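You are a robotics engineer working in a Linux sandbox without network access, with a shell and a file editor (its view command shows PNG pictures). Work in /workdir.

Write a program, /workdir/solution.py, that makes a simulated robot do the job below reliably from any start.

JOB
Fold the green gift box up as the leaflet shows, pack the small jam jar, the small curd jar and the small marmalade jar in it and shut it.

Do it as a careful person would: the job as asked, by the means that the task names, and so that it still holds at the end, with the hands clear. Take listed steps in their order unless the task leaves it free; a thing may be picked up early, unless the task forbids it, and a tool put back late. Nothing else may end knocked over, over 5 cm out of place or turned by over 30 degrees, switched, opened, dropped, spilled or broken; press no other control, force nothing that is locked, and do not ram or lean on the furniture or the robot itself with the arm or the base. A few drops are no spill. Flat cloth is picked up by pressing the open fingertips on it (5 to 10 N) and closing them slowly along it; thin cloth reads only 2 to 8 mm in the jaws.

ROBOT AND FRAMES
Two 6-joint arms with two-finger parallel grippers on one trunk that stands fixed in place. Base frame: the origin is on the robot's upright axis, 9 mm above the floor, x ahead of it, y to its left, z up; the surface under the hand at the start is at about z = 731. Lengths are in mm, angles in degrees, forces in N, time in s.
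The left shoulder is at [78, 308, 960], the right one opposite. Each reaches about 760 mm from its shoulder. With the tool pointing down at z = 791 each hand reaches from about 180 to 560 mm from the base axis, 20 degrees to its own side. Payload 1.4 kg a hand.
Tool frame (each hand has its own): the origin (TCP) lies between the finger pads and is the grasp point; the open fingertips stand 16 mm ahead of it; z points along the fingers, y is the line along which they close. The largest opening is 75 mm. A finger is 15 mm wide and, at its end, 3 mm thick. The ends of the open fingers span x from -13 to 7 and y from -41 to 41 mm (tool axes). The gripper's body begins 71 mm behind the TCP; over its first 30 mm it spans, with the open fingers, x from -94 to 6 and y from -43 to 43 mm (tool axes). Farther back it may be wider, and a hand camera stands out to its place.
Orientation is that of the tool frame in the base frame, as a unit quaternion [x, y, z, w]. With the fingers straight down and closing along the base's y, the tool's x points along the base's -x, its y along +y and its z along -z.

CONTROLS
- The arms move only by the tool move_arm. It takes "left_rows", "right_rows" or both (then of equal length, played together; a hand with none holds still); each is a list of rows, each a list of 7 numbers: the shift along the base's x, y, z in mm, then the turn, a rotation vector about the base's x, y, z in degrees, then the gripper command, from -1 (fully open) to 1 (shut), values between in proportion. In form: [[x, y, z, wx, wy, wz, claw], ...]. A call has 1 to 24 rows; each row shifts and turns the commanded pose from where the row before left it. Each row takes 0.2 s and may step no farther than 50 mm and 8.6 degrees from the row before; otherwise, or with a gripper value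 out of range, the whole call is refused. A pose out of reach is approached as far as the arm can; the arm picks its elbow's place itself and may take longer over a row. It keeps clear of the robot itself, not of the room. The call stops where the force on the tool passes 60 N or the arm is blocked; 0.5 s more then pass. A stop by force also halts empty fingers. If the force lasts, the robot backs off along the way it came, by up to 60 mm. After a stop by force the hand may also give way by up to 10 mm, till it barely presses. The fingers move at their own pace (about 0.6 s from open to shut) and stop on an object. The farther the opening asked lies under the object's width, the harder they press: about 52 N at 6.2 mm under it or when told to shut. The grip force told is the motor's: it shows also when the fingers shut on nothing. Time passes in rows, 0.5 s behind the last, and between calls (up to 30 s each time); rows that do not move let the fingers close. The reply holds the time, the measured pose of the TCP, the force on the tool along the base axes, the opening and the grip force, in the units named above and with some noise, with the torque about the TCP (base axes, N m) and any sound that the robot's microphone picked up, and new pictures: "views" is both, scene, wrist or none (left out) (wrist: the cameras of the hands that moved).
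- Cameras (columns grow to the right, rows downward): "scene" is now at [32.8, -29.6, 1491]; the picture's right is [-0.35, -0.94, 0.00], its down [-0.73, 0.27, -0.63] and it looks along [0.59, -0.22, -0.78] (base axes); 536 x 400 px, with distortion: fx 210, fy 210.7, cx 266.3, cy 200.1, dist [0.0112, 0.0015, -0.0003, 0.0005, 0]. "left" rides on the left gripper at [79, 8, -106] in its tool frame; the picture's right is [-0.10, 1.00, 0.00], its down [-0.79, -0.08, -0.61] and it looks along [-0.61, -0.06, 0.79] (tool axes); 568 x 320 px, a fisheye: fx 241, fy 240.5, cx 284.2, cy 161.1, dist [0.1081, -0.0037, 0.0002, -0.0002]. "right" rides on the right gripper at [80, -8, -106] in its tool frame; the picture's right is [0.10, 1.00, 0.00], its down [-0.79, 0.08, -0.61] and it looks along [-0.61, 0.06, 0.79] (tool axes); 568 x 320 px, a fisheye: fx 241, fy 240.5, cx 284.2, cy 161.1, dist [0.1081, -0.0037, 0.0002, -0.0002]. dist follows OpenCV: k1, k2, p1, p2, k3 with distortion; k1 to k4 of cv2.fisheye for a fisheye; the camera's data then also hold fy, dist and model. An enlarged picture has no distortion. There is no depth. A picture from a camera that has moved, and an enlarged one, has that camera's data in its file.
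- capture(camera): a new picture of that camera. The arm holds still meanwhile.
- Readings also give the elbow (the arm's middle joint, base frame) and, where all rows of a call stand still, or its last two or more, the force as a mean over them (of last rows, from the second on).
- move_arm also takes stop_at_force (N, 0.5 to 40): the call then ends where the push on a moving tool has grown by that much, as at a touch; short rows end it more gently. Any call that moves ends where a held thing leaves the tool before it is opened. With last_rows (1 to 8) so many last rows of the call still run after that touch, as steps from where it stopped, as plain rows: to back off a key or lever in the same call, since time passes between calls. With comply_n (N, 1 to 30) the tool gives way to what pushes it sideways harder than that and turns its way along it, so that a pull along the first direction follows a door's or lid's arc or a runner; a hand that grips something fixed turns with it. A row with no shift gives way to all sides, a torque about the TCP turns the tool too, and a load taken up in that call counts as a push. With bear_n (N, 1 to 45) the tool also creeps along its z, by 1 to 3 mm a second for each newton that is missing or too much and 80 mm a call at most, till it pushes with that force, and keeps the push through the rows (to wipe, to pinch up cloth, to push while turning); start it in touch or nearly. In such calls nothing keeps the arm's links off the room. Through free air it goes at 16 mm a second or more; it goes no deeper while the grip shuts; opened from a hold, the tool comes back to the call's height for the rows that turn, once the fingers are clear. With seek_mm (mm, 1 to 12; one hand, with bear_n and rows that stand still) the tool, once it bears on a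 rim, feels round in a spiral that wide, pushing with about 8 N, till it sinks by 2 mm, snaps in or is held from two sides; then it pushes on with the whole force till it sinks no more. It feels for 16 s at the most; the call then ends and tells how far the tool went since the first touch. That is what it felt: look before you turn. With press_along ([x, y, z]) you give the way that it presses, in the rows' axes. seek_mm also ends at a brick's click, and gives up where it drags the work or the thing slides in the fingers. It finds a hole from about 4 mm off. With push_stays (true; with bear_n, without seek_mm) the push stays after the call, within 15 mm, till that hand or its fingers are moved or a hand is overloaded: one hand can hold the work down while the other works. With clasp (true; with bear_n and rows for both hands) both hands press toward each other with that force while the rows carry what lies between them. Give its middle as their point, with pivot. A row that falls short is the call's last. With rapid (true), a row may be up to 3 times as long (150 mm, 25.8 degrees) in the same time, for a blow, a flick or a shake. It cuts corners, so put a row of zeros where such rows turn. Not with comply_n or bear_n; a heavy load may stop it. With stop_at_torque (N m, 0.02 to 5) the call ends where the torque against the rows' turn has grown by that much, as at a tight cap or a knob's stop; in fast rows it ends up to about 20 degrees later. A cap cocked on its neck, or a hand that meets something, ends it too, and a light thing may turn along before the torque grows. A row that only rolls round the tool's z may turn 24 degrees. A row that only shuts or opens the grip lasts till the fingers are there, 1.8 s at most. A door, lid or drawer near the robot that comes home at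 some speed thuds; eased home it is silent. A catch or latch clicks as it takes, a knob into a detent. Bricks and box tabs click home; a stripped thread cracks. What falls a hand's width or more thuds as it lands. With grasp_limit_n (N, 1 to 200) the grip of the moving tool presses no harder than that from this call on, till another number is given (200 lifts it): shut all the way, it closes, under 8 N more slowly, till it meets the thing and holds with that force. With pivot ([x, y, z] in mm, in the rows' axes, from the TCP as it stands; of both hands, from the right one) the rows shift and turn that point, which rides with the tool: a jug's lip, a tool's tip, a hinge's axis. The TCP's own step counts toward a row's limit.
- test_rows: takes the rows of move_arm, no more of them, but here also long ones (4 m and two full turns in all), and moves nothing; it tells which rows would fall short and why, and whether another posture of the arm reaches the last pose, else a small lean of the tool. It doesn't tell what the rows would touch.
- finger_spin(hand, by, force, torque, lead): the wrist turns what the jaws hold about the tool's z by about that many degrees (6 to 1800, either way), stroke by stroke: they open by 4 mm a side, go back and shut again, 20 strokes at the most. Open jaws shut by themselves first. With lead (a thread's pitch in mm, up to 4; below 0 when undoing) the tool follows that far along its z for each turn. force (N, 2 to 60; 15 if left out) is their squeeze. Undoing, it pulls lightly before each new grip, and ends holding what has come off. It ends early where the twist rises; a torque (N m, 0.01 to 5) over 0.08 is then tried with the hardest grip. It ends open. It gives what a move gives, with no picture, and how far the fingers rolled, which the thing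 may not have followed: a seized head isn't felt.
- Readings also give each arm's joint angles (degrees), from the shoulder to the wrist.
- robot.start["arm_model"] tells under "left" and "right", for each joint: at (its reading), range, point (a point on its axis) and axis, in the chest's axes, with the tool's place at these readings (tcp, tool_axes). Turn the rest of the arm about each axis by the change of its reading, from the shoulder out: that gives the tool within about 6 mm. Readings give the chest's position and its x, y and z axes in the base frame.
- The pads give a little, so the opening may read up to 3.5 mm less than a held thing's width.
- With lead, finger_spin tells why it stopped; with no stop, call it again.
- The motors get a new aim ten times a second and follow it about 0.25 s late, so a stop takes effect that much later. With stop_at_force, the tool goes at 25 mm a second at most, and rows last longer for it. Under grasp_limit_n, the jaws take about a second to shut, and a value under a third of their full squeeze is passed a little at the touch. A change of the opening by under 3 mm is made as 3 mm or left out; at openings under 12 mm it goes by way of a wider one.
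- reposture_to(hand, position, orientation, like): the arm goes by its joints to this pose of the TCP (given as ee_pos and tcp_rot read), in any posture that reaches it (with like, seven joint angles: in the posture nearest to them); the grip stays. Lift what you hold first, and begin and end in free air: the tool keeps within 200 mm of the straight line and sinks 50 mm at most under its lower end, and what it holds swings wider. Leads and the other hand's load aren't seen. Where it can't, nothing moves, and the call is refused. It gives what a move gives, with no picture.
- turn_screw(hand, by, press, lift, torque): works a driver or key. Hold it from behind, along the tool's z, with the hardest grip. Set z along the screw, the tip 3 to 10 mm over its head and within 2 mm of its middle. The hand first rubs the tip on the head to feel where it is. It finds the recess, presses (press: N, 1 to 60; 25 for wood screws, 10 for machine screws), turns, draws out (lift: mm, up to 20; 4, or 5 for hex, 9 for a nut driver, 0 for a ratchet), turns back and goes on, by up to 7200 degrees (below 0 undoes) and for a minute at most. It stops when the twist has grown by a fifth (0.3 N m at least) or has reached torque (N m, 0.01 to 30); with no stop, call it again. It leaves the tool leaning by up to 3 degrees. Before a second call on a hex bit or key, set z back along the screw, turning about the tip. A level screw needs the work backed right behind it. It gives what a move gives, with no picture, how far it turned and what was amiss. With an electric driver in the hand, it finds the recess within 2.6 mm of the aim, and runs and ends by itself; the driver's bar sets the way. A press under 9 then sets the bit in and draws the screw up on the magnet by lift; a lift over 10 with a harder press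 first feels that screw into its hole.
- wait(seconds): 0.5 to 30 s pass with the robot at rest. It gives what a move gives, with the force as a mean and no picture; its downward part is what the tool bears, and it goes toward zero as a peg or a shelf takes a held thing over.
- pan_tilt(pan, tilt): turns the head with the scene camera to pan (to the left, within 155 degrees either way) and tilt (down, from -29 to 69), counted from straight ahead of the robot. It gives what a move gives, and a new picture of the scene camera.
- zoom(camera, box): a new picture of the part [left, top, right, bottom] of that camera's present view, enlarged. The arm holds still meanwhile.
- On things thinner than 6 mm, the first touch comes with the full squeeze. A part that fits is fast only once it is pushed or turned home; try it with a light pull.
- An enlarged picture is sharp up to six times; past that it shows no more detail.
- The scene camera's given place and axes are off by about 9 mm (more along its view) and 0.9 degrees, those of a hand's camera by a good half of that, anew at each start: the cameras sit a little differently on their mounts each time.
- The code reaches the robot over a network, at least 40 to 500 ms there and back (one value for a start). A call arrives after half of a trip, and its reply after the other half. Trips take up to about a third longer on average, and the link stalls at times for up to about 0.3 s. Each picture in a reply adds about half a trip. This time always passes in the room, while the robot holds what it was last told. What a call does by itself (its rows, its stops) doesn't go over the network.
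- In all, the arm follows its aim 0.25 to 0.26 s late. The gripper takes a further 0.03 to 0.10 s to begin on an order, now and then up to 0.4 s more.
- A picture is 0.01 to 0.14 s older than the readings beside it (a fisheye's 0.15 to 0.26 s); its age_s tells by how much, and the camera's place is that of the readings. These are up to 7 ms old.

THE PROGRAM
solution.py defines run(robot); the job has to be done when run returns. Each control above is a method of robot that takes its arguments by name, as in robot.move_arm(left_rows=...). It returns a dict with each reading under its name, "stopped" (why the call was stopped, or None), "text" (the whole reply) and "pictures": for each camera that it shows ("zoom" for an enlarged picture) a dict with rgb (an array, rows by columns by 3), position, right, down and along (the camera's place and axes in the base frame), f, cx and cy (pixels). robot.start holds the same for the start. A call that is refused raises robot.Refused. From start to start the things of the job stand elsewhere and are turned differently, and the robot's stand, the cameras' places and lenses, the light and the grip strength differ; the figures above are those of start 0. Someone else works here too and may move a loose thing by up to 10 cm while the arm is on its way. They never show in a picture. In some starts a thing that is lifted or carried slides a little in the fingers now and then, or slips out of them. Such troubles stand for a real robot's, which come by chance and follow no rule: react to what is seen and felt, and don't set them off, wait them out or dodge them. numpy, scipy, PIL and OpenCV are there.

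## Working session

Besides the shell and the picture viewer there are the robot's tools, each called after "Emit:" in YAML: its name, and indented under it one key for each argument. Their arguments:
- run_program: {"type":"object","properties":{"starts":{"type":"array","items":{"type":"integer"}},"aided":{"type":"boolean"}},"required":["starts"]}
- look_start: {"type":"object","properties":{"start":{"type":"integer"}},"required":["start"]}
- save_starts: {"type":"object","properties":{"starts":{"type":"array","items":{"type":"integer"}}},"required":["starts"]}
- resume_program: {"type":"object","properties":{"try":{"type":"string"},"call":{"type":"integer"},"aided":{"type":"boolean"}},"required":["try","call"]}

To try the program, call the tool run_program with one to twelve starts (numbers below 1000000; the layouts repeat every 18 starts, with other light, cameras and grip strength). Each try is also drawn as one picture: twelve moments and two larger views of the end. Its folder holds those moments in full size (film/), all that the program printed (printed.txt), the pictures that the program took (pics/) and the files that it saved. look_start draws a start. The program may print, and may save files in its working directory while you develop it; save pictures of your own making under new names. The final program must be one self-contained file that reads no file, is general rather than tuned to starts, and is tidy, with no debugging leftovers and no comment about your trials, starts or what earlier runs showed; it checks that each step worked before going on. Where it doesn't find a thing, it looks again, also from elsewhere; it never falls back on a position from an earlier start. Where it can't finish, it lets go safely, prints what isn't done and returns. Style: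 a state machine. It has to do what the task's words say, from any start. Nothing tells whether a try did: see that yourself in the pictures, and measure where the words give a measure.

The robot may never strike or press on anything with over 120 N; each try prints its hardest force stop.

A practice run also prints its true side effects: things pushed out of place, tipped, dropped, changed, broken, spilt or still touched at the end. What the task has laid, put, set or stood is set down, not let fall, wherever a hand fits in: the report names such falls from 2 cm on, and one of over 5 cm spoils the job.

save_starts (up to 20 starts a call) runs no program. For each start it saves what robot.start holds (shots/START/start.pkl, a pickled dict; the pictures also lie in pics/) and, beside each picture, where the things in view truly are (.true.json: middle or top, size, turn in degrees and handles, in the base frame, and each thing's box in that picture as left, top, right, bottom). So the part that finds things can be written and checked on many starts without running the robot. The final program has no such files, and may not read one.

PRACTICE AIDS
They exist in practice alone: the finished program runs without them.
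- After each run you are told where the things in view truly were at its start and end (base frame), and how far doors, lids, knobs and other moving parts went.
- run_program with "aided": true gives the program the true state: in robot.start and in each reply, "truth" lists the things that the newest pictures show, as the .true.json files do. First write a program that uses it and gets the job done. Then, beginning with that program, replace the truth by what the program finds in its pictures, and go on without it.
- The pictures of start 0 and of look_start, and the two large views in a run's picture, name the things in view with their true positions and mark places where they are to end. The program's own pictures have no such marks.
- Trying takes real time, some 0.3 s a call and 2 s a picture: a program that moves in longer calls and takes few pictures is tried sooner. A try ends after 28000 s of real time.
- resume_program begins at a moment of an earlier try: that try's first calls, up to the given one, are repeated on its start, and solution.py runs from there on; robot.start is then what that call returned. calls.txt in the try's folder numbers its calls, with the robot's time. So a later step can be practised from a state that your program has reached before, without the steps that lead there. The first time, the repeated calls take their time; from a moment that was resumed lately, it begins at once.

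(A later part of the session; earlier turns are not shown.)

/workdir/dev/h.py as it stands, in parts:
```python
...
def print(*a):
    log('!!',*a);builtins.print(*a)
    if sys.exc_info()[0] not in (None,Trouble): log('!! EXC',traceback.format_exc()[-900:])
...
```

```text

start 138: the program ran to its end; ended at 1077 s after 534 calls; force stops 0; side effects: none; picture: runs/172_start138/film.png
truly, at the start (base frame, mm): green gift box middle [408.0, 139.0, 745.0], turned -102.0 degrees; small jam jar middle [386.0, 398.0, 763.0], turned 126.0 degrees; green gift box inside top [412.0, 138.0, 746.0], turned -102.0 degrees; small curd jar middle [572.0, 314.0, 763.0], turned 104.0 degrees; small marmalade jar middle [629.0, -123.0, 763.0], turned 110.0 degrees; green gift box left front ear middle [352.0, 266.0, 745.0], turned to -0.0 degrees (shut 90.0, open 0.0); green gift box right front ear middle [304.0, 46.0, 745.0], turned to -0.0 degrees (shut 90.0, open 0.0); green gift box right inner wall middle [367.0, -51.0, 745.0], turned to -0.0 degrees (shut 90.0, open 0.0); green gift box right wall top middle [374.0, -18.0, 745.0], turned to -0.0 degrees (shut 90.0, open 0.0); green gift box right outer wall middle [381.0, 16.0, 745.0], turned to -0.0 degrees (shut 90.0, open 0.0); green gift box front wall middle [327.0, 156.0, 745.0], turned to 0.0 degrees (shut 90.0, open 0.0); green gift box left outer wall middle [434.0, 261.0, 745.0], turned to -0.0 degrees (shut 90.0, open 0.0); green gift box left wall top middle [441.0, 295.0, 745.0], turned to -0.0 degrees (shut 90.0, open 0.0); green gift box left inner wall middle [448.0, 328.0, 745.0], turned to -0.0 degrees (shut 90.0, open 0.0); green gift box right back ear middle [464.0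, 11.0, 745.0], turned to 0.0 degrees (shut 90.0, open 0.0); green gift box left back ear middle [511.0, 232.0, 745.0], turned to 0.0 degrees (shut 90.0, open 0.0)
truly, at the end (base frame, mm): green gift box middle [415.0, -5.0, 745.0], turned -88.0 degrees; small jam jar middle [418.0, 47.0, 766.0], turned 20.0 degrees; green gift box inside top [419.0, -5.0, 746.0], turned -88.0 degrees; small curd jar middle [407.0, -5.0, 766.0], turned 14.0 degrees; green gift box left wall top middle [412.0, 85.0, 808.0], turned to 92.9 degrees (shut 90.0, open 0.0); green gift box left front ear middle [382.0, 84.0, 775.0], turned to 89.4 degrees (shut 90.0, open 0.0); green gift box right wall top middle [419.0, -95.0, 807.0], turned to 93.6 degrees (shut 90.0, open 0.0); green gift box right front ear middle [389.0, -97.0, 775.0], turned to 89.4 degrees (shut 90.0, open 0.0); green gift box left outer wall middle [411.0, 88.0, 776.0], turned to 89.6 degrees (shut 90.0, open 0.0); green gift box left inner wall middle [412.0, 81.0, 777.0], turned to 86.5 degrees (shut 90.0, open 0.0); green gift box left lid wing middle [413.0, 77.0, 782.0], turned to 89.0 degrees (shut 90.0, open 0.0); green gift box right outer wall middle [419.0, -99.0, 776.0], turned to 89.6 degrees (shut 90.0, open 0.0)
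truly, parts that move: green gift box left front ear turns from 90 (shut) to 0 (open) degrees: -0 at the start, -74 to 171.9 on the way, 89.4 at the end; green gift box right front ear turns from 90 (shut) to 0 (open) degrees: -0 at the start, -74 to 172 on the way, 89.4 at the end; green gift box right inner wall turns from 90 (shut) to 0 (open) degrees: -0 at the start, -0 to 110.5 on the way, 85.7 at the end; green gift box right wall top turns from 90 (shut) to 0 (open) degrees: -0 at the start, -0 to 96.2 on the way, 93.6 at the end; green gift box right outer wall turns from 90 (shut) to 0 (open) degrees: -0 at the start, -0.2 to 90.4 on the way, 89.6 at the end; green gift box front wall turns from 90 (shut) to 0 (open) degrees: 0 at the start, 0 to 160.6 on the way, 89.2 at the end; green gift box left outer wall turns from 90 (shut) to 0 (open) degrees: -0 at the start, -0 to 90.4 on the way, 89.6 at the end; green gift box left wall top turns from 90 (shut) to 0 (open) degrees: -0 at the start, -0 to 93 on the way, 92.9 at the end
Trying to pack the jars: the right hand holds no jar.
The box is folded, packed and shut.

start 139: the program ran to its end; ended at 977 s after 452 calls; force stops 0; side effects: none; picture: runs/172_start139/film.png
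truly, at the start (base frame, mm): green gift box middle [363.0, 27.0, 743.0], turned -177.0 degrees; small jam jar middle [570.0, 295.0, 762.0], turned 24.0 degrees; green gift box inside top [363.0, 23.0, 745.0], turned -177.0 degrees; small curd jar middle [475.0, 206.0, 762.0], turned -15.0 degrees; small marmalade jar middle [351.0, -322.0, 762.0], turned -1.0 degrees; green gift box back wall middle [367.0, -56.0, 743.0], turned to -0.0 degrees (shut 90.0, open 0.0); green gift box lid middle [371.0, -137.0, 743.0], turned to -0.0 degrees (shut 90.0, open 0.0); green gift box right lid wing middle [266.0, -142.0, 743.0], turned to 0.0 degrees (shut 90.0, open 0.0); green gift box right back ear middle [254.0, -60.0, 743.0], turned to 0.0 degrees (shut 90.0, open 0.0); green gift box tuck flap middle [374.0, -215.0, 743.0], turned to -0.0 degrees (shut 90.0, open 0.0); green gift box right outer wall middle [238.0, 21.0, 743.0], turned to -0.0 degrees (shut 90.0, open 0.0); green gift box left lid wing middle [476.0, -132.0, 743.0], turned to 0.0 degrees (shut 90.0, open 0.0); green gift box left back ear middle [479.0, -49.0, 743.0], turned to 0.0 degrees (shut 90.0, open 0.0); green gift box right wall top middle [203.0, 20.0, 743.0], turned to -0.0 degrees (shut 90.0, open 0.0); green gift box front wall middle [359.0, 110.0, 743.0], turned to 0.0 degrees (shut 90.0, open 0.0); green gift box right inner wall middle [169.0, 18.0, 743.0], turned to -0.0 degrees (shut 90.0, open 0.0)
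truly, at the end (base frame, mm): green gift box middle [396.0, 4.0, 743.0], turned -89.0 degrees; small jam jar middle [389.0, 10.0, 765.0], turned -64.0 degrees; green gift box inside top [400.0, 4.0, 745.0], turned -89.0 degrees; small curd jar middle [401.0, 61.0, 765.0], turned -92.0 degrees; green gift box left wall top middle [395.0, 94.0, 806.0], turned to 91.2 degrees (shut 90.0, open 0.0); green gift box right wall top middle [396.0, -86.0, 806.0], turned to 93.2 degrees (shut 90.0, open 0.0); green gift box left front ear middle [365.0, 94.0, 774.0], turned to 89.4 degrees (shut 90.0, open 0.0); green gift box right front ear middle [367.0, -87.0, 774.0], turned to 89.4 degrees (shut 90.0, open 0.0); green gift box left outer wall middle [395.0, 97.0, 775.0], turned to 89.6 degrees (shut 90.0, open 0.0); green gift box right outer wall middle [396.0, -90.0, 775.0], turned to 89.6 degrees (shut 90.0, open 0.0); green gift box left inner wall middle [395.0, 90.0, 775.0], turned to 88.1 degrees (shut 90.0, open 0.0); green gift box left lid wing middle [396.0, 86.0, 781.0], turned to 89.0 degrees (shut 90.0, open 0.0); green gift box right inner wall middle [396.0, -83.0, 775.0], turned to 86.2 degrees (shut 90.0, open 0.0); green gift box right lid wing middle [398.0, -79.0, 781.0], turned to 89.0 degrees (shut 90.0, open 0.0)
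truly, parts that move: green gift box back wall turns from 90 (shut) to 0 (open) degrees: -0 at the start, -0.1 to 153 on the way, 91.2 at the end; green gift box lid turns from 90 (shut) to 0 (open) degrees: -0 at the start, -62 to 91.5 on the way, 91.5 at the end; green gift box right lid wing turns from 90 (shut) to 0 (open) degrees: 0 at the start, 0 to 146.9 on the way, 89 at the end; green gift box right back ear turns from 90 (shut) to 0 (open) degrees: 0 at the start, -47.9 to 171.8 on the way, 89.5 at the end; green gift box tuck flap turns from 90 (shut) to 0 (open) degrees: -0 at the start, -0 to 131.4 on the way, 88.1 at the end; green gift box right outer wall turns from 90 (shut) to 0 (open) degrees: -0 at the start, -0.1 to 90.4 on the way, 89.6 at the end; green gift box left lid wing turns from 90 (shut) to 0 (open) degrees: 0 at the start, -3.8 to 142.8 on the way, 89 at the end; green gift box left back ear turns from 90 (shut) to 0 (open) degrees: 0 at the start, -47.9 to 158.7 on the way, 89.5 at the end
The box is folded, packed and shut.

start 140: the program ran to its end; ended at 1168 s after 535 calls; force stops 0; side effects: none; picture: runs/172_start140/film.png
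truly, at the start (base frame, mm): green gift box middle [444.0, 165.0, 741.0], turned -86.0 degrees; small jam jar middle [482.0, 490.0, 760.0], turned 6.0 degrees; green gift box inside top [448.0, 165.0, 743.0], turned -86.0 degrees; small curd jar middle [364.0, 499.0, 760.0], turned 153.0 degrees; small marmalade jar middle [537.0, -152.0, 760.0], turned 155.0 degrees; green gift box left front ear middle [355.0, 272.0, 741.0], turned to -0.0 degrees (shut 90.0, open 0.0); green gift box right front ear middle [370.0, 47.0, 741.0], turned to -0.0 degrees (shut 90.0, open 0.0); green gift box front wall middle [361.0, 159.0, 741.0], turned to 0.0 degrees (shut 90.0, open 0.0); green gift box left outer wall middle [435.0, 289.0, 741.0], turned to -0.0 degrees (shut 90.0, open 0.0); green gift box left wall top middle [433.0, 324.0, 741.0], turned to -0.0 degrees (shut 90.0, open 0.0); green gift box left inner wall middle [431.0, 358.0, 741.0], turned to -0.0 degrees (shut 90.0, open 0.0); green gift box right wall top middle [454.0, 5.0, 741.0], turned to -0.0 degrees (shut 90.0, open 0.0); green gift box right outer wall middle [452.0, 40.0, 741.0], turned to -0.0 degrees (shut 90.0, open 0.0); green gift box right inner wall middle [456.0, -29.0, 741.0], turned to -0.0 degrees (shut 90.0, open 0.0); green gift box left back ear middle [518.0, 282.0, 741.0], turned to 0.0 degrees (shut 90.0, open 0.0); green gift box right back ear middle [532.0, 57.0, 741.0], turned to 0.0 degrees (shut 90.0, open 0.0)
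truly, at the end (base frame, mm): green gift box middle [394.0, -1.0, 741.0], turned -95.0 degrees; small jam jar middle [383.0, -2.0, 763.0], turned -109.0 degrees; green gift box inside top [398.0, -1.0, 743.0], turned -95.0 degrees; small curd jar middle [400.0, 50.0, 763.0], turned 27.0 degrees; green gift box right wall top middle [387.0, -91.0, 804.0], turned to 93.7 degrees (shut 90.0, open 0.0); green gift box left wall top middle [401.0, 89.0, 804.0], turned to 93.8 degrees (shut 90.0, open 0.0); green gift box right front ear middle [358.0, -88.0, 772.0], turned to 89.4 degrees (shut 90.0, open 0.0); green gift box right outer wall middle [387.0, -94.0, 773.0], turned to 89.6 degrees (shut 90.0, open 0.0); green gift box left front ear middle [372.0, 91.0, 772.0], turned to 89.4 degrees (shut 90.0, open 0.0); green gift box right inner wall middle [387.0, -87.0, 773.0], turned to 85.7 degrees (shut 90.0, open 0.0); green gift box right lid wing middle [389.0, -83.0, 779.0], turned to 89.0 degrees (shut 90.0, open 0.0); green gift box left outer wall middle [402.0, 92.0, 773.0], turned to 89.6 degrees (shut 90.0, open 0.0); green gift box left inner wall middle [401.0, 85.0, 773.0], turned to 85.5 degrees (shut 90.0, open 0.0); green gift box left lid wing middle [402.0, 81.0, 779.0], turned to 89.0 degrees (shut 90.0, open 0.0)
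truly, parts that move: green gift box left front ear turns from 90 (shut) to 0 (open) degrees: -0 at the start, -77.3 to 171.9 on the way, 89.4 at the end; green gift box right front ear turns from 90 (shut) to 0 (open) degrees: -0 at the start, -77.3 to 172 on the way, 89.4 at the end; green gift box front wall turns from 90 (shut) to 0 (open) degrees: 0 at the start, 0 to 161.1 on the way, 89.2 at the end; green gift box left outer wall turns from 90 (shut) to 0 (open) degrees: -0 at the start, -0 to 90.4 on the way, 89.6 at the end; green gift box left wall top turns from 90 (shut) to 0 (open) degrees: -0 at the start, -0 to 93.9 on the way, 93.8 at the end; green gift box left inner wall turns from 90 (shut) to 0 (open) degrees: -0 at the start, -0 to 111.1 on the way, 85.5 at the end; green gift box right wall top turns from 90 (shut) to 0 (open) degrees: -0 at the start, -0 to 93.8 on the way, 93.7 at the end; green gift box right outer wall turns from 90 (shut) to 0 (open) degrees: -0 at the start, -0.3 to 90.4 on the way, 89.6 at the end
Trying to slide the blank within reach: a finger has lost its corner.
The box is folded, packed and shut.

start 141: the program ran to its end; ended at 1174 s after 584 calls; force stops 0; side effects: none; picture: runs/172_start141/film.png
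truly, at the start (base frame, mm): green gift box middle [447.0, 20.0, 744.0], turned -137.0 degrees; small jam jar middle [277.0, 358.0, 763.0], turned 53.0 degrees; green gift box inside top [450.0, 17.0, 746.0], turned -137.0 degrees; small curd jar middle [466.0, 349.0, 763.0], turned 54.0 degrees; small marmalade jar middle [543.0, -266.0, 763.0], turned -79.0 degrees; green gift box right inner wall middle [305.0, -112.0, 744.0], turned to -0.0 degrees (shut 90.0, open 0.0); green gift box right wall top middle [330.0, -88.0, 744.0], turned to -0.0 degrees (shut 90.0, open 0.0); green gift box right outer wall middle [356.0, -65.0, 744.0], turned to -0.0 degrees (shut 90.0, open 0.0); green gift box right front ear middle [309.0, 4.0, 744.0], turned to -0.0 degrees (shut 90.0, open 0.0); green gift box right back ear middle [420.0, -116.0, 744.0], turned to 0.0 degrees (shut 90.0, open 0.0); green gift box right lid wing middle [482.0, -172.0, 744.0], turned to 0.0 degrees (shut 90.0, open 0.0); green gift box front wall middle [391.0, 81.0, 744.0], turned to 0.0 degrees (shut 90.0, open 0.0); green gift box back wall middle [504.0, -41.0, 744.0], turned to -0.0 degrees (shut 90.0, open 0.0); green gift box left front ear middle [474.0, 156.0, 744.0], turned to -0.0 degrees (shut 90.0, open 0.0); green gift box lid middle [559.0, -101.0, 744.0], turned to -0.0 degrees (shut 90.0, open 0.0); green gift box left outer wall middle [539.0, 105.0, 744.0], turned to -0.0 degrees (shut 90.0, open 0.0)
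truly, at the end (base frame, mm): green gift box middle [420.0, -2.0, 744.0], turned -90.0 degrees; small jam jar middle [413.0, -4.0, 766.0], turned -57.0 degrees; green gift box inside top [424.0, -2.0, 746.0], turned -90.0 degrees; small curd jar middle [423.0, 52.0, 766.0], turned -26.0 degrees; green gift box left wall top middle [419.0, 89.0, 807.0], turned to 93.4 degrees (shut 90.0, open 0.0); green gift box right wall top middle [421.0, -92.0, 807.0], turned to 93.5 degrees (shut 90.0, open 0.0); green gift box left front ear middle [390.0, 88.0, 774.0], turned to 89.4 degrees (shut 90.0, open 0.0); green gift box right front ear middle [391.0, -92.0, 774.0], turned to 89.4 degrees (shut 90.0, open 0.0); green gift box left outer wall middle [419.0, 92.0, 776.0], turned to 89.6 degrees (shut 90.0, open 0.0); green gift box right outer wall middle [421.0, -95.0, 776.0], turned to 89.6 degrees (shut 90.0, open 0.0)
truly, parts that move: green gift box right inner wall turns from 90 (shut) to 0 (open) degrees: -0 at the start, -0 to 110.6 on the way, 85.8 at the end; green gift box right wall top turns from 90 (shut) to 0 (open) degrees: -0 at the start, -0 to 94.1 on the way, 93.5 at the end; green gift box right outer wall turns from 90 (shut) to 0 (open) degrees: -0 at the start, -0.1 to 90.4 on the way, 89.6 at the end; green gift box right front ear turns from 90 (shut) to 0 (open) degrees: -0 at the start, -69.6 to 172 on the way, 89.4 at the end; green gift box right back ear turns from 90 (shut) to 0 (open) degrees: 0 at the start, -56.8 to 166.6 on the way, 89.5 at the end; green gift box right lid wing turns from 90 (shut) to 0 (open) degrees: 0 at the start, 0 to 147.4 on the way, 89 at the end; green gift box front wall turns from 90 (shut) to 0 (open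) degrees: 0 at the start, -0.1 to 159.7 on the way, 89.2 at the end; green gift box back wall turns from 90 (shut) to 0 (open) degrees: -0 at the start, -0 to 155.7 on the way, 91.2 at the end
Trying to stand the jars aside: the left hand holds no jar.
Trying to slide the blank within reach: a finger has lost its corner.
Trying to roll the right side wall in: the right outer panel stands at 16 degrees.
Trying to raise the side walls: the box doesn't look as it should.
The box is folded, packed and shut.

start 142: the program ran to its end; ended at 1570 s after 682 calls; force stops 0; side effects: none; picture: runs/172_start142/film.png
truly, at the start (base frame, mm): green gift box middle [303.0, -53.0, 736.0], turned -105.0 degrees; small jam jar middle [340.0, 307.0, 754.0], turned -43.0 degrees; green gift box inside top [306.0, -54.0, 737.0], turned -105.0 degrees; small curd jar middle [557.0, 137.0, 754.0], turned -152.0 degrees; small marmalade jar middle [489.0, -309.0, 754.0], turned 141.0 degrees; green gift box left wall top middle [343.0, 102.0, 736.0], turned to -0.0 degrees (shut 90.0, open 0.0); green gift box left outer wall middle [334.0, 68.0, 736.0], turned to -0.0 degrees (shut 90.0, open 0.0); green gift box left inner wall middle [351.0, 134.0, 736.0], turned to -0.0 degrees (shut 90.0, open 0.0); green gift box left front ear middle [252.0, 76.0, 736.0], turned to -0.0 degrees (shut 90.0, open 0.0); green gift box left back ear middle [410.0, 35.0, 736.0], turned to 0.0 degrees (shut 90.0, open 0.0); green gift box front wall middle [223.0, -32.0, 736.0], turned to 0.0 degrees (shut 90.0, open 0.0); green gift box right outer wall middle [271.0, -174.0, 736.0], turned to -0.0 degrees (shut 90.0, open 0.0); green gift box right front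 ear middle [195.0, -142.0, 736.0], turned to -0.0 degrees (shut 90.0, open 0.0); green gift box right wall top middle [262.0, -208.0, 736.0], turned to -0.0 degrees (shut 90.0, open 0.0); green gift box back wall middle [383.0, -74.0, 736.0], turned to -0.0 degrees (shut 90.0, open 0.0); green gift box left lid wing middle [488.0, 7.0, 736.0], turned to 0.0 degrees (shut 90.0, open 0.0)
truly, at the end (base frame, mm): green gift box middle [381.0, -2.0, 736.0], turned -91.0 degrees; small jam jar middle [391.0, 51.0, 757.0], turned -135.0 degrees; green gift box inside top [385.0, -2.0, 737.0], turned -91.0 degrees; small curd jar middle [375.0, 1.0, 757.0], turned 139.0 degrees; green gift box right wall top middle [379.0, -92.0, 799.0], turned to 92.4 degrees (shut 90.0, open 0.0); green gift box left wall top middle [382.0, 88.0, 799.0], turned to 93.7 degrees (shut 90.0, open 0.0); green gift box right front ear middle [350.0, -92.0, 766.0], turned to 89.4 degrees (shut 90.0, open 0.0); green gift box left front ear middle [353.0, 88.0, 766.0], turned to 89.4 degrees (shut 90.0, open 0.0); green gift box right outer wall middle [379.0, -96.0, 768.0], turned to 89.6 degrees (shut 90.0, open 0.0); green gift box left outer wall middle [382.0, 91.0, 768.0], turned to 89.6 degrees (shut 90.0, open 0.0); green gift box right inner wall middle [379.0, -89.0, 768.0], turned to 86.9 degrees (shut 90.0, open 0.0); green gift box right lid wing middle [381.0, -85.0, 773.0], turned to 89.0 degrees (shut 90.0, open 0.0); green gift box left inner wall middle [382.0, 84.0, 768.0], turned to 85.6 degrees (shut 90.0, open 0.0); green gift box left lid wing middle [383.0, 80.0, 773.0], turned to 89.0 degrees (shut 90.0, open 0.0)
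truly, parts that move: green gift box left wall top turns from 90 (shut) to 0 (open) degrees: -0 at the start, -0 to 93.7 on the way, 93.7 at the end; green gift box left outer wall turns from 90 (shut) to 0 (open) degrees: -0 at the start, -0 to 90.4 on the way, 89.6 at the end; green gift box left inner wall turns from 90 (shut) to 0 (open) degrees: -0 at the start, -0 to 104 on the way, 85.6 at the end; green gift box left front ear turns from 90 (shut) to 0 (open) degrees: -0 at the start, -62.8 to 171.9 on the way, 89.4 at the end; green gift box left back ear turns from 90 (shut) to 0 (open) degrees: 0 at the start, -48.6 to 156.1 on the way, 89.5 at the end; green gift box front wall turns from 90 (shut) to 0 (open) degrees: 0 at the start, 0 to 157.6 on the way, 89.2 at the end; green gift box right outer wall turns from 90 (shut) to 0 (open) degrees: -0 at the start, -0 to 90.4 on the way, 89.6 at the end; green gift box right front ear turns from 90 (shut) to 0 (open) degrees: -0 at the start, -62.8 to 172 on the way, 89.4 at the end
Trying to pack the jars: the left hand holds no jar.
Trying to pack the jars: the fingers have met something.
Trying to pack the jars: the fingers have met something.
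The box is folded, packed and shut.

start 143: the program ran to its end; ended at 1199 s after 510 calls; force stops 0; side effects: none; picture: runs/172_start143/film.png
truly, at the start (base frame, mm): green gift box middle [503.0, -33.0, 739.0], turned 95.0 degrees; small jam jar middle [506.0, 272.0, 757.0], turned 116.0 degrees; green gift box inside top [499.0, -33.0, 740.0], turned 95.0 degrees; small curd jar middle [635.0, 263.0, 757.0], turned 106.0 degrees; small marmalade jar middle [413.0, -288.0, 757.0], turned 0.0 degrees; green gift box left lid wing middle [348.0, -151.0, 739.0], turned to 0.0 degrees (shut 90.0, open 0.0); green gift box tuck flap middle [262.0, -52.0, 739.0], turned to -0.0 degrees (shut 90.0, open 0.0); green gift box lid middle [340.0, -46.0, 739.0], turned to -0.0 degrees (shut 90.0, open 0.0); green gift box left back ear middle [431.0, -151.0, 739.0], turned to 0.0 degrees (shut 90.0, open 0.0); green gift box back wall middle [421.0, -39.0, 739.0], turned to -0.0 degrees (shut 90.0, open 0.0); green gift box left outer wall middle [513.0, -157.0, 739.0], turned to -0.0 degrees (shut 90.0, open 0.0); green gift box right lid wing middle [331.0, 59.0, 739.0], turned to 0.0 degrees (shut 90.0, open 0.0); green gift box left wall top middle [516.0, -192.0, 739.0], turned to -0.0 degrees (shut 90.0, open 0.0); green gift box left inner wall middle [519.0, -226.0, 739.0], turned to -0.0 degrees (shut 90.0, open 0.0); green gift box right back ear middle [413.0, 73.0, 739.0], turned to 0.0 degrees (shut 90.0, open 0.0); green gift box left front ear middle [594.0, -138.0, 739.0], turned to -0.0 degrees (shut 90.0, open 0.0)
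truly, at the end (base frame, mm): green gift box middle [403.0, -2.0, 739.0], turned -93.0 degrees; small jam jar middle [404.0, 51.0, 760.0], turned 29.0 degrees; green gift box inside top [407.0, -2.0, 740.0], turned -93.0 degrees; small curd jar middle [391.0, -1.0, 760.0], turned 17.0 degrees; green gift box right wall top middle [398.0, -92.0, 802.0], turned to 93.8 degrees (shut 90.0, open 0.0); green gift box left wall top middle [408.0, 88.0, 802.0], turned to 92.6 degrees (shut 90.0, open 0.0); green gift box right front ear middle [369.0, -90.0, 769.0], turned to 89.4 degrees (shut 90.0, open 0.0); green gift box left front ear middle [379.0, 89.0, 769.0], turned to 89.4 degrees (shut 90.0, open 0.0); green gift box right outer wall middle [398.0, -96.0, 771.0], turned to 89.6 degrees (shut 90.0, open 0.0); green gift box right inner wall middle [399.0, -88.0, 771.0], turned to 85.5 degrees (shut 90.0, open 0.0); green gift box left outer wall middle [409.0, 91.0, 771.0], turned to 89.6 degrees (shut 90.0, open 0.0); green gift box right lid wing middle [400.0, -84.0, 777.0], turned to 89.0 degrees (shut 90.0, open 0.0); green gift box left inner wall middle [408.0, 84.0, 771.0], turned to 86.7 degrees (shut 90.0, open 0.0); green gift box left lid wing middle [409.0, 80.0, 777.0], turned to 89.0 degrees (shut 90.0, open 0.0)
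truly, parts that move: green gift box left lid wing turns from 90 (shut) to 0 (open) degrees: 0 at the start, -1.5 to 143.1 on the way, 89 at the end; green gift box tuck flap turns from 90 (shut) to 0 (open) degrees: -0 at the start, -0 to 132.6 on the way, 88.1 at the end; green gift box lid turns from 90 (shut) to 0 (open) degrees: -0 at the start, -62.8 to 91.5 on the way, 91.5 at the end; green gift box left back ear turns from 90 (shut) to 0 (open) degrees: 0 at the start, -51 to 159.1 on the way, 89.5 at the end; green gift box back wall turns from 90 (shut) to 0 (open) degrees: -0 at the start, -0 to 153.9 on the way, 91.2 at the end; green gift box left outer wall turns from 90 (shut) to 0 (open) degrees: -0 at the start, -0 to 90.4 on the way, 89.6 at the end; green gift box right lid wing turns from 90 (shut) to 0 (open) degrees: 0 at the start, 0 to 146.8 on the way, 89 at the end; green gift box left wall top turns from 90 (shut) to 0 (open) degrees: -0 at the start, -0 to 92.8 on the way, 92.6 at the end
The box is folded, packed and shut.

start 144: the program ran to its end; ended at 1057 s after 534 calls; force stops 0; side effects: none; picture: runs/172_start144/film.png
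truly, at the start (base frame, mm): green gift box middle [461.0, -157.0, 733.0], turned -66.0 degrees; small jam jar middle [639.0, 136.0, 751.0], turned -176.0 degrees; green gift box inside top [465.0, -155.0, 734.0], turned -66.0 degrees; small curd jar middle [380.0, 135.0, 751.0], turned -108.0 degrees; small marmalade jar middle [583.0, -428.0, 751.0], turned -117.0 degrees; green gift box front wall middle [385.0, -190.0, 733.0], turned to 0.0 degrees (shut 90.0, open 0.0); green gift box right front ear middle [432.0, -293.0, 733.0], turned to -0.0 degrees (shut 90.0, open 0.0); green gift box left front ear middle [341.0, -87.0, 733.0], turned to -0.0 degrees (shut 90.0, open 0.0); green gift box right outer wall middle [512.0, -271.0, 733.0], turned to -0.0 degrees (shut 90.0, open 0.0); green gift box right wall top middle [526.0, -303.0, 733.0], turned to -0.0 degrees (shut 90.0, open 0.0); green gift box left outer wall middle [410.0, -42.0, 733.0], turned to -0.0 degrees (shut 90.0, open 0.0); green gift box right inner wall middle [540.0, -334.0, 733.0], turned to -0.0 degrees (shut 90.0, open 0.0); green gift box left wall top middle [396.0, -10.0, 733.0], turned to -0.0 degrees (shut 90.0, open 0.0); green gift box back wall middle [537.0, -123.0, 733.0], turned to -0.0 degrees (shut 90.0, open 0.0); green gift box right back ear middle [581.0, -226.0, 733.0], turned to 0.0 degrees (shut 90.0, open 0.0); green gift box left inner wall middle [382.0, 21.0, 733.0], turned to -0.0 degrees (shut 90.0, open 0.0)
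truly, at the end (base frame, mm): green gift box middle [420.0, -3.0, 733.0], turned -88.0 degrees; small jam jar middle [404.0, -4.0, 754.0], turned 113.0 degrees; green gift box inside top [424.0, -3.0, 734.0], turned -88.0 degrees; small curd jar middle [413.0, 50.0, 754.0], turned -165.0 degrees; green gift box right wall top middle [422.0, -93.0, 795.0], turned to 93.3 degrees (shut 90.0, open 0.0); green gift box left wall top middle [417.0, 87.0, 795.0], turned to 94.2 degrees (shut 90.0, open 0.0); green gift box right front ear middle [393.0, -94.0, 763.0], turned to 89.4 degrees (shut 90.0, open 0.0); green gift box left front ear middle [387.0, 86.0, 763.0], turned to 89.4 degrees (shut 90.0, open 0.0); green gift box right outer wall middle [423.0, -96.0, 764.0], turned to 89.6 degrees (shut 90.0, open 0.0); green gift box left outer wall middle [417.0, 91.0, 764.0], turned to 89.6 degrees (shut 90.0, open 0.0); green gift box right inner wall middle [422.0, -89.0, 765.0], turned to 86.0 degrees (shut 90.0, open 0.0); green gift box right lid wing middle [424.0, -85.0, 770.0], turned to 89.0 degrees (shut 90.0, open 0.0); green gift box left inner wall middle [417.0, 84.0, 764.0], turned to 85.1 degrees (shut 90.0, open 0.0)
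truly, parts that move: green gift box front wall turns from 90 (shut) to 0 (open) degrees: 0 at the start, 0 to 161.1 on the way, 89.2 at the end; green gift box right front ear turns from 90 (shut) to 0 (open) degrees: -0 at the start, -77.3 to 172 on the way, 89.4 at the end; green gift box left front ear turns from 90 (shut) to 0 (open) degrees: -0 at the start, -77.3 to 172 on the way, 89.4 at the end; green gift box right outer wall turns from 90 (shut) to 0 (open) degrees: -0 at the start, -0 to 90.4 on the way, 89.6 at the end; green gift box right wall top turns from 90 (shut) to 0 (open) degrees: -0 at the start, -0 to 99.1 on the way, 93.3 at the end; green gift box left outer wall turns from 90 (shut) to 0 (open) degrees: -0 at the start, -0 to 90.4 on the way, 89.6 at the end; green gift box right inner wall turns from 90 (shut) to 0 (open) degrees: -0 at the start, -0 to 111.5 on the way, 86 at the end; green gift box left wall top turns from 90 (shut) to 0 (open) degrees: -0 at the start, -0 to 98.7 on the way, 94.2 at the end
The box is folded, packed and shut.

start 145: the program ran to its end; ended at 1016 s after 514 calls; force stops 0; side effects: none; picture: runs/172_start145/film.png
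truly, at the start (base frame, mm): green gift box middle [438.0, -99.0, 743.0], turned -97.0 degrees; small jam jar middle [556.0, 197.0, 762.0], turned -104.0 degrees; green gift box inside top [442.0, -100.0, 745.0], turned -97.0 degrees; small curd jar middle [630.0, 51.0, 762.0], turned 174.0 degrees; small marmalade jar middle [368.0, -463.0, 762.0], turned -37.0 degrees; green gift box left front ear middle [371.0, 22.0, 743.0], turned to -0.0 degrees (shut 90.0, open 0.0); green gift box right front ear middle [344.0, -201.0, 743.0], turned to -0.0 degrees (shut 90.0, open 0.0); green gift box left inner wall middle [462.0, 93.0, 743.0], turned to -0.0 degrees (shut 90.0, open 0.0); green gift box left wall top middle [458.0, 59.0, 743.0], turned to -0.0 degrees (shut 90.0, open 0.0); green gift box front wall middle [356.0, -89.0, 743.0], turned to 0.0 degrees (shut 90.0, open 0.0); green gift box left outer wall middle [453.0, 25.0, 743.0], turned to -0.0 degrees (shut 90.0, open 0.0); green gift box right outer wall middle [423.0, -223.0, 743.0], turned to -0.0 degrees (shut 90.0, open 0.0); green gift box right wall top middle [419.0, -258.0, 743.0], turned to -0.0 degrees (shut 90.0, open 0.0); green gift box right inner wall middle [415.0, -292.0, 743.0], turned to -0.0 degrees (shut 90.0, open 0.0); green gift box left back ear middle [533.0, 3.0, 743.0], turned to 0.0 degrees (shut 90.0, open 0.0); green gift box right back ear middle [506.0, -221.0, 743.0], turned to 0.0 degrees (shut 90.0, open 0.0)
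truly, at the end (base frame, mm): green gift box middle [396.0, 5.0, 743.0], turned -90.0 degrees; small jam jar middle [386.0, 9.0, 765.0], turned 178.0 degrees; green gift box inside top [400.0, 5.0, 745.0], turned -90.0 degrees; small curd jar middle [398.0, 59.0, 765.0], turned 105.0 degrees; small marmalade jar middle [400.0, -49.0, 765.0], turned 79.0 degrees; green gift box left wall top middle [396.0, 95.0, 806.0], turned to 93.3 degrees (shut 90.0, open 0.0); green gift box left front ear middle [366.0, 95.0, 774.0], turned to 89.4 degrees (shut 90.0, open 0.0); green gift box right wall top middle [396.0, -86.0, 806.0], turned to 94.6 degrees (shut 90.0, open 0.0); green gift box left outer wall middle [396.0, 98.0, 775.0], turned to 89.6 degrees (shut 90.0, open 0.0); green gift box right front ear middle [366.0, -86.0, 774.0], turned to 89.4 degrees (shut 90.0, open 0.0); green gift box left inner wall middle [396.0, 91.0, 775.0], turned to 86.0 degrees (shut 90.0, open 0.0); green gift box left lid wing middle [397.0, 87.0, 781.0], turned to 89.0 degrees (shut 90.0, open 0.0); green gift box right outer wall middle [396.0, -89.0, 775.0], turned to 89.6 degrees (shut 90.0, open 0.0); green gift box right inner wall middle [396.0, -82.0, 775.0], turned to 84.8 degrees (shut 90.0, open 0.0); green gift box right lid wing middle [397.0, -78.0, 781.0], turned to 89.0 degrees (shut 90.0, open 0.0)
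truly, parts that move: green gift box left front ear turns from 90 (shut) to 0 (open) degrees: -0 at the start, -76.8 to 172 on the way, 89.4 at the end; green gift box right front ear turns from 90 (shut) to 0 (open) degrees: -0 at the start, -76.8 to 172 on the way, 89.4 at the end; green gift box left inner wall turns from 90 (shut) to 0 (open) degrees: -0 at the start, -0 to 111.9 on the way, 86 at the end; green gift box left wall top turns from 90 (shut) to 0 (open) degrees: -0 at the start, -0 to 93.4 on the way, 93.3 at the end; green gift box front wall turns from 90 (shut) to 0 (open) degrees: 0 at the start, 0 to 160.9 on the way, 89.2 at the end; green gift box left outer wall turns from 90 (shut) to 0 (open) degrees: -0 at the start, -0 to 90.4 on the way, 89.6 at the end; green gift box right outer wall turns from 90 (shut) to 0 (open) degrees: -0 at the start, -0.1 to 90.4 on the way, 89.6 at the end; green gift box right wall top turns from 90 (shut) to 0 (open) degrees: -0 at the start, -0 to 97.8 on the way, 94.6 at the end
The box is folded, packed and shut.

start 146: the program ran to its end; ended at 1555 s after 763 calls; force stops 0; side effects: none; picture: runs/172_start146/film.png
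truly, at the start (base frame, mm): green gift box middle [446.0, -197.0, 733.0], turned -129.0 degrees; small jam jar middle [556.0, 102.0, 752.0], turned -146.0 degrees; green gift box inside top [449.0, -200.0, 735.0], turned -129.0 degrees; small curd jar middle [480.0, 118.0, 752.0], turned 80.0 degrees; small marmalade jar middle [563.0, -426.0, 752.0], turned -140.0 degrees; green gift box right front ear middle [312.0, -233.0, 733.0], turned to -0.0 degrees (shut 90.0, open 0.0); green gift box right outer wall middle [368.0, -294.0, 733.0], turned to -0.0 degrees (shut 90.0, open 0.0); green gift box right wall top middle [346.0, -321.0, 733.0], turned to -0.0 degrees (shut 90.0, open 0.0); green gift box right inner wall middle [324.0, -348.0, 733.0], turned to -0.0 degrees (shut 90.0, open 0.0); green gift box right back ear middle [439.0, -336.0, 733.0], turned to 0.0 degrees (shut 90.0, open 0.0); green gift box front wall middle [382.0, -145.0, 733.0], turned to 0.0 degrees (shut 90.0, open 0.0); green gift box back wall middle [511.0, -249.0, 733.0], turned to -0.0 degrees (shut 90.0, open 0.0); green gift box right lid wing middle [508.0, -382.0, 733.0], turned to 0.0 degrees (shut 90.0, open 0.0); green gift box left front ear middle [454.0, -58.0, 733.0], turned to -0.0 degrees (shut 90.0, open 0.0); green gift box lid middle [574.0, -301.0, 733.0], turned to -0.0 degrees (shut 90.0, open 0.0); green gift box left outer wall middle [525.0, -100.0, 733.0], turned to -0.0 degrees (shut 90.0, open 0.0)
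truly, at the end (base frame, mm): green gift box middle [427.0, 21.0, 733.0], turned -84.0 degrees; small jam jar middle [427.0, 77.0, 755.0], turned 156.0 degrees; green gift box inside top [431.0, 22.0, 735.0], turned -84.0 degrees; small curd jar middle [422.0, 18.0, 755.0], turned 21.0 degrees; green gift box left wall top middle [417.0, 111.0, 796.0], turned to 94.4 degrees (shut 90.0, open 0.0); green gift box left front ear middle [388.0, 108.0, 764.0], turned to 89.4 degrees (shut 90.0, open 0.0); green gift box left outer wall middle [417.0, 114.0, 765.0], turned to 89.6 degrees (shut 90.0, open 0.0); green gift box left inner wall middle [418.0, 107.0, 765.0], turned to 84.9 degrees (shut 90.0, open 0.0); green gift box left lid wing middle [420.0, 103.0, 771.0], turned to 89.0 degrees (shut 90.0, open 0.0)
truly, parts that move: green gift box right front ear turns from 90 (shut) to 0 (open) degrees: -0 at the start, -77.6 to 172 on the way, 89.4 at the end; green gift box right outer wall turns from 90 (shut) to 0 (open) degrees: -0 at the start, -0 to 90.4 on the way, 89.6 at the end; green gift box right wall top turns from 90 (shut) to 0 (open) degrees: -0 at the start, -0 to 98.7 on the way, 94.3 at the end; green gift box right inner wall turns from 90 (shut) to 0 (open) degrees: -0 at the start, -0 to 100.1 on the way, 85 at the end; green gift box right back ear turns from 90 (shut) to 0 (open) degrees: 0 at the start, -74.9 to 172 on the way, 89.5 at the end; green gift box front wall turns from 90 (shut) to 0 (open) degrees: 0 at the start, 0 to 161.2 on the way, 89.2 at the end; green gift box back wall turns from 90 (shut) to 0 (open) degrees: -0 at the start, -0.1 to 160.5 on the way, 91.2 at the end; green gift box right lid wing turns from 90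 (shut) to 0 (open) degrees: 0 at the start, 0 to 153.4 on the way, 89 at the end
Trying to lower the lid with its wings inside: the lid panel stands at 36 degrees.
Trying to lower the lid with its wings inside: the lid panel stands at 38 degrees.
Trying to lower the lid with its wings inside: the right hand can't reach its place.
The box is folded, packed and shut.
```

```bash
cd /workdir && cp solution.py /tmp/final_b.py && ls runs/172_start146 runs/172_start146/film && ls runs/172_start146/pics | tail -8 && python3 -c "
from PIL import Image
import glob
for f in sorted(glob.glob('runs/172_start146/film/*'))+['runs/172_start146/film.png']:
    try: print(f, Image.open(f).size)
    except Exception as e: print(f)
"; cat dev/montage.py
```

```text
runs/172_start146:
calls.txt
film
film.png
pics
printed.txt
solution.py

runs/172_start146/film:
00_0s.png
01_37s.png
02_95s.png
03_152s.png
04_239s.png
05_367s.png
06_575s.png
07_715s.png
08_886s.png
09_1096s.png
10_1374s.png
11_1555s.png
809_right.json
809_right.png
822_right.json
822_right.png
825_scene.json
825_scene.png
826_zoom.json
826_zoom.png
runs/172_start146/film/00_0s.png (640, 400)
runs/172_start146/film/01_37s.png (640, 400)
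runs/172_start146/film/02_95s.png (640, 400)
runs/172_start146/film/03_152s.png (640, 400)
runs/172_start146/film/04_239s.png (640, 400)
runs/172_start146/film/05_367s.png (640, 400)
runs/172_start146/film/06_575s.png (640, 400)
runs/172_start146/film/07_715s.png (640, 400)
runs/172_start146/film/08_886s.png (640, 400)
runs/172_start146/film/09_1096s.png (640, 400)
runs/172_start146/film/10_1374s.png (640, 400)
runs/172_start146/film/11_1555s.png (640, 400)
runs/172_start146/film.png (1280, 1000)
import sys, numpy as np
from PIL import Image, ImageDraw
def montage(files, out, cols=3, scale=1.0, labels=None, crop=None):
    ims=[Image.open(f).convert('RGB') if isinstance(f,str) else Image.fromarray(f) for f in files]
    if crop: ims=[i.crop(crop) for i in ims]
    ims=[i.resize((int(i.width*scale),int(i.height*scale)),Image.LANCZOS) for i in ims]
    w=max(i.width for i in ims);h=max(i.height for i in ims)
    rows=(len(ims)+cols-1)//cols
    M=Image.new('RGB',(w*cols,h*rows))
    for k,i in enumerate(ims):
        d=ImageDraw.Draw(i); d.text((3,3),str(labels[k]) if labels else (files[k][-30:] if isinstance(files[k],str) else str(k)),fill=(255,255,0))
        M.paste(i,((k%cols)*w,(k//cols)*h))
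    M.save(out)
if __name__=='__main__':
    montage(sys.argv[4:],sys.argv[1],int(sys.argv[2]),float(sys.argv[3]))
```

View /workdir/runs/172_start146/film.png

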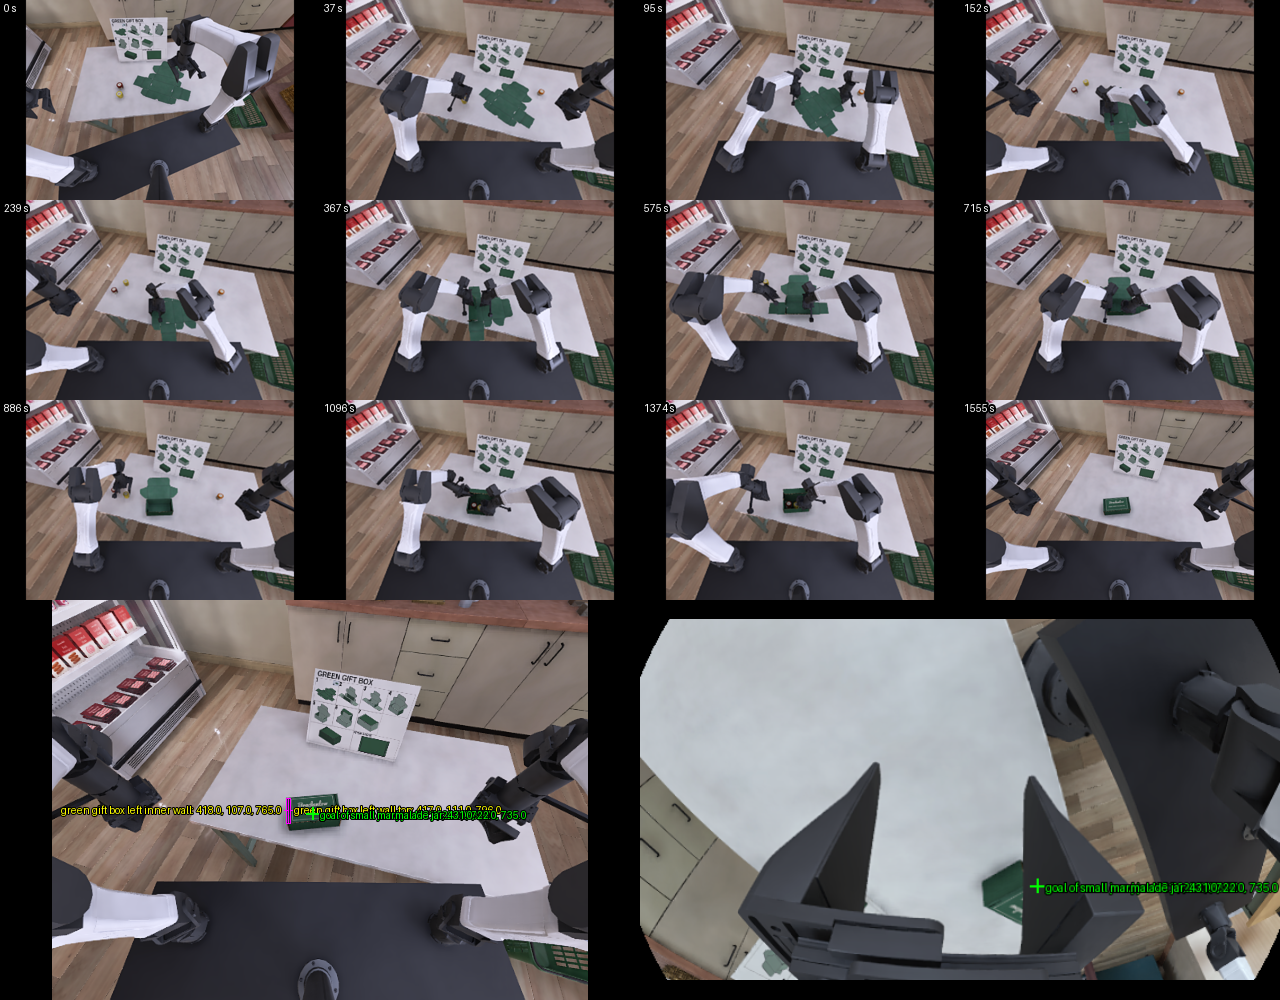

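```bash
cd /workdir && cmp solution.py /tmp/final_b.py; fs=""; for d in runs/172_start*; do fs="$fs $(ls $d/pics/*zoom.png | tail -1)"; done; python3 dev/montage.py view/end172.png 4 0.55 $fs; fs=""; for d in runs/172_start*; do fs="$fs $(ls $d/pics/*left.png $d/pics/*right.png | sort | tail -1)"; done; python3 dev/montage.py view/end172b.png 3 0.8 $fs; python3 -c "
from PIL import Image
print(Image.open('view/end172.png').size, Image.open('view/end172b.png').size)"
```

```text
(1176, 651) (1362, 1024)
```

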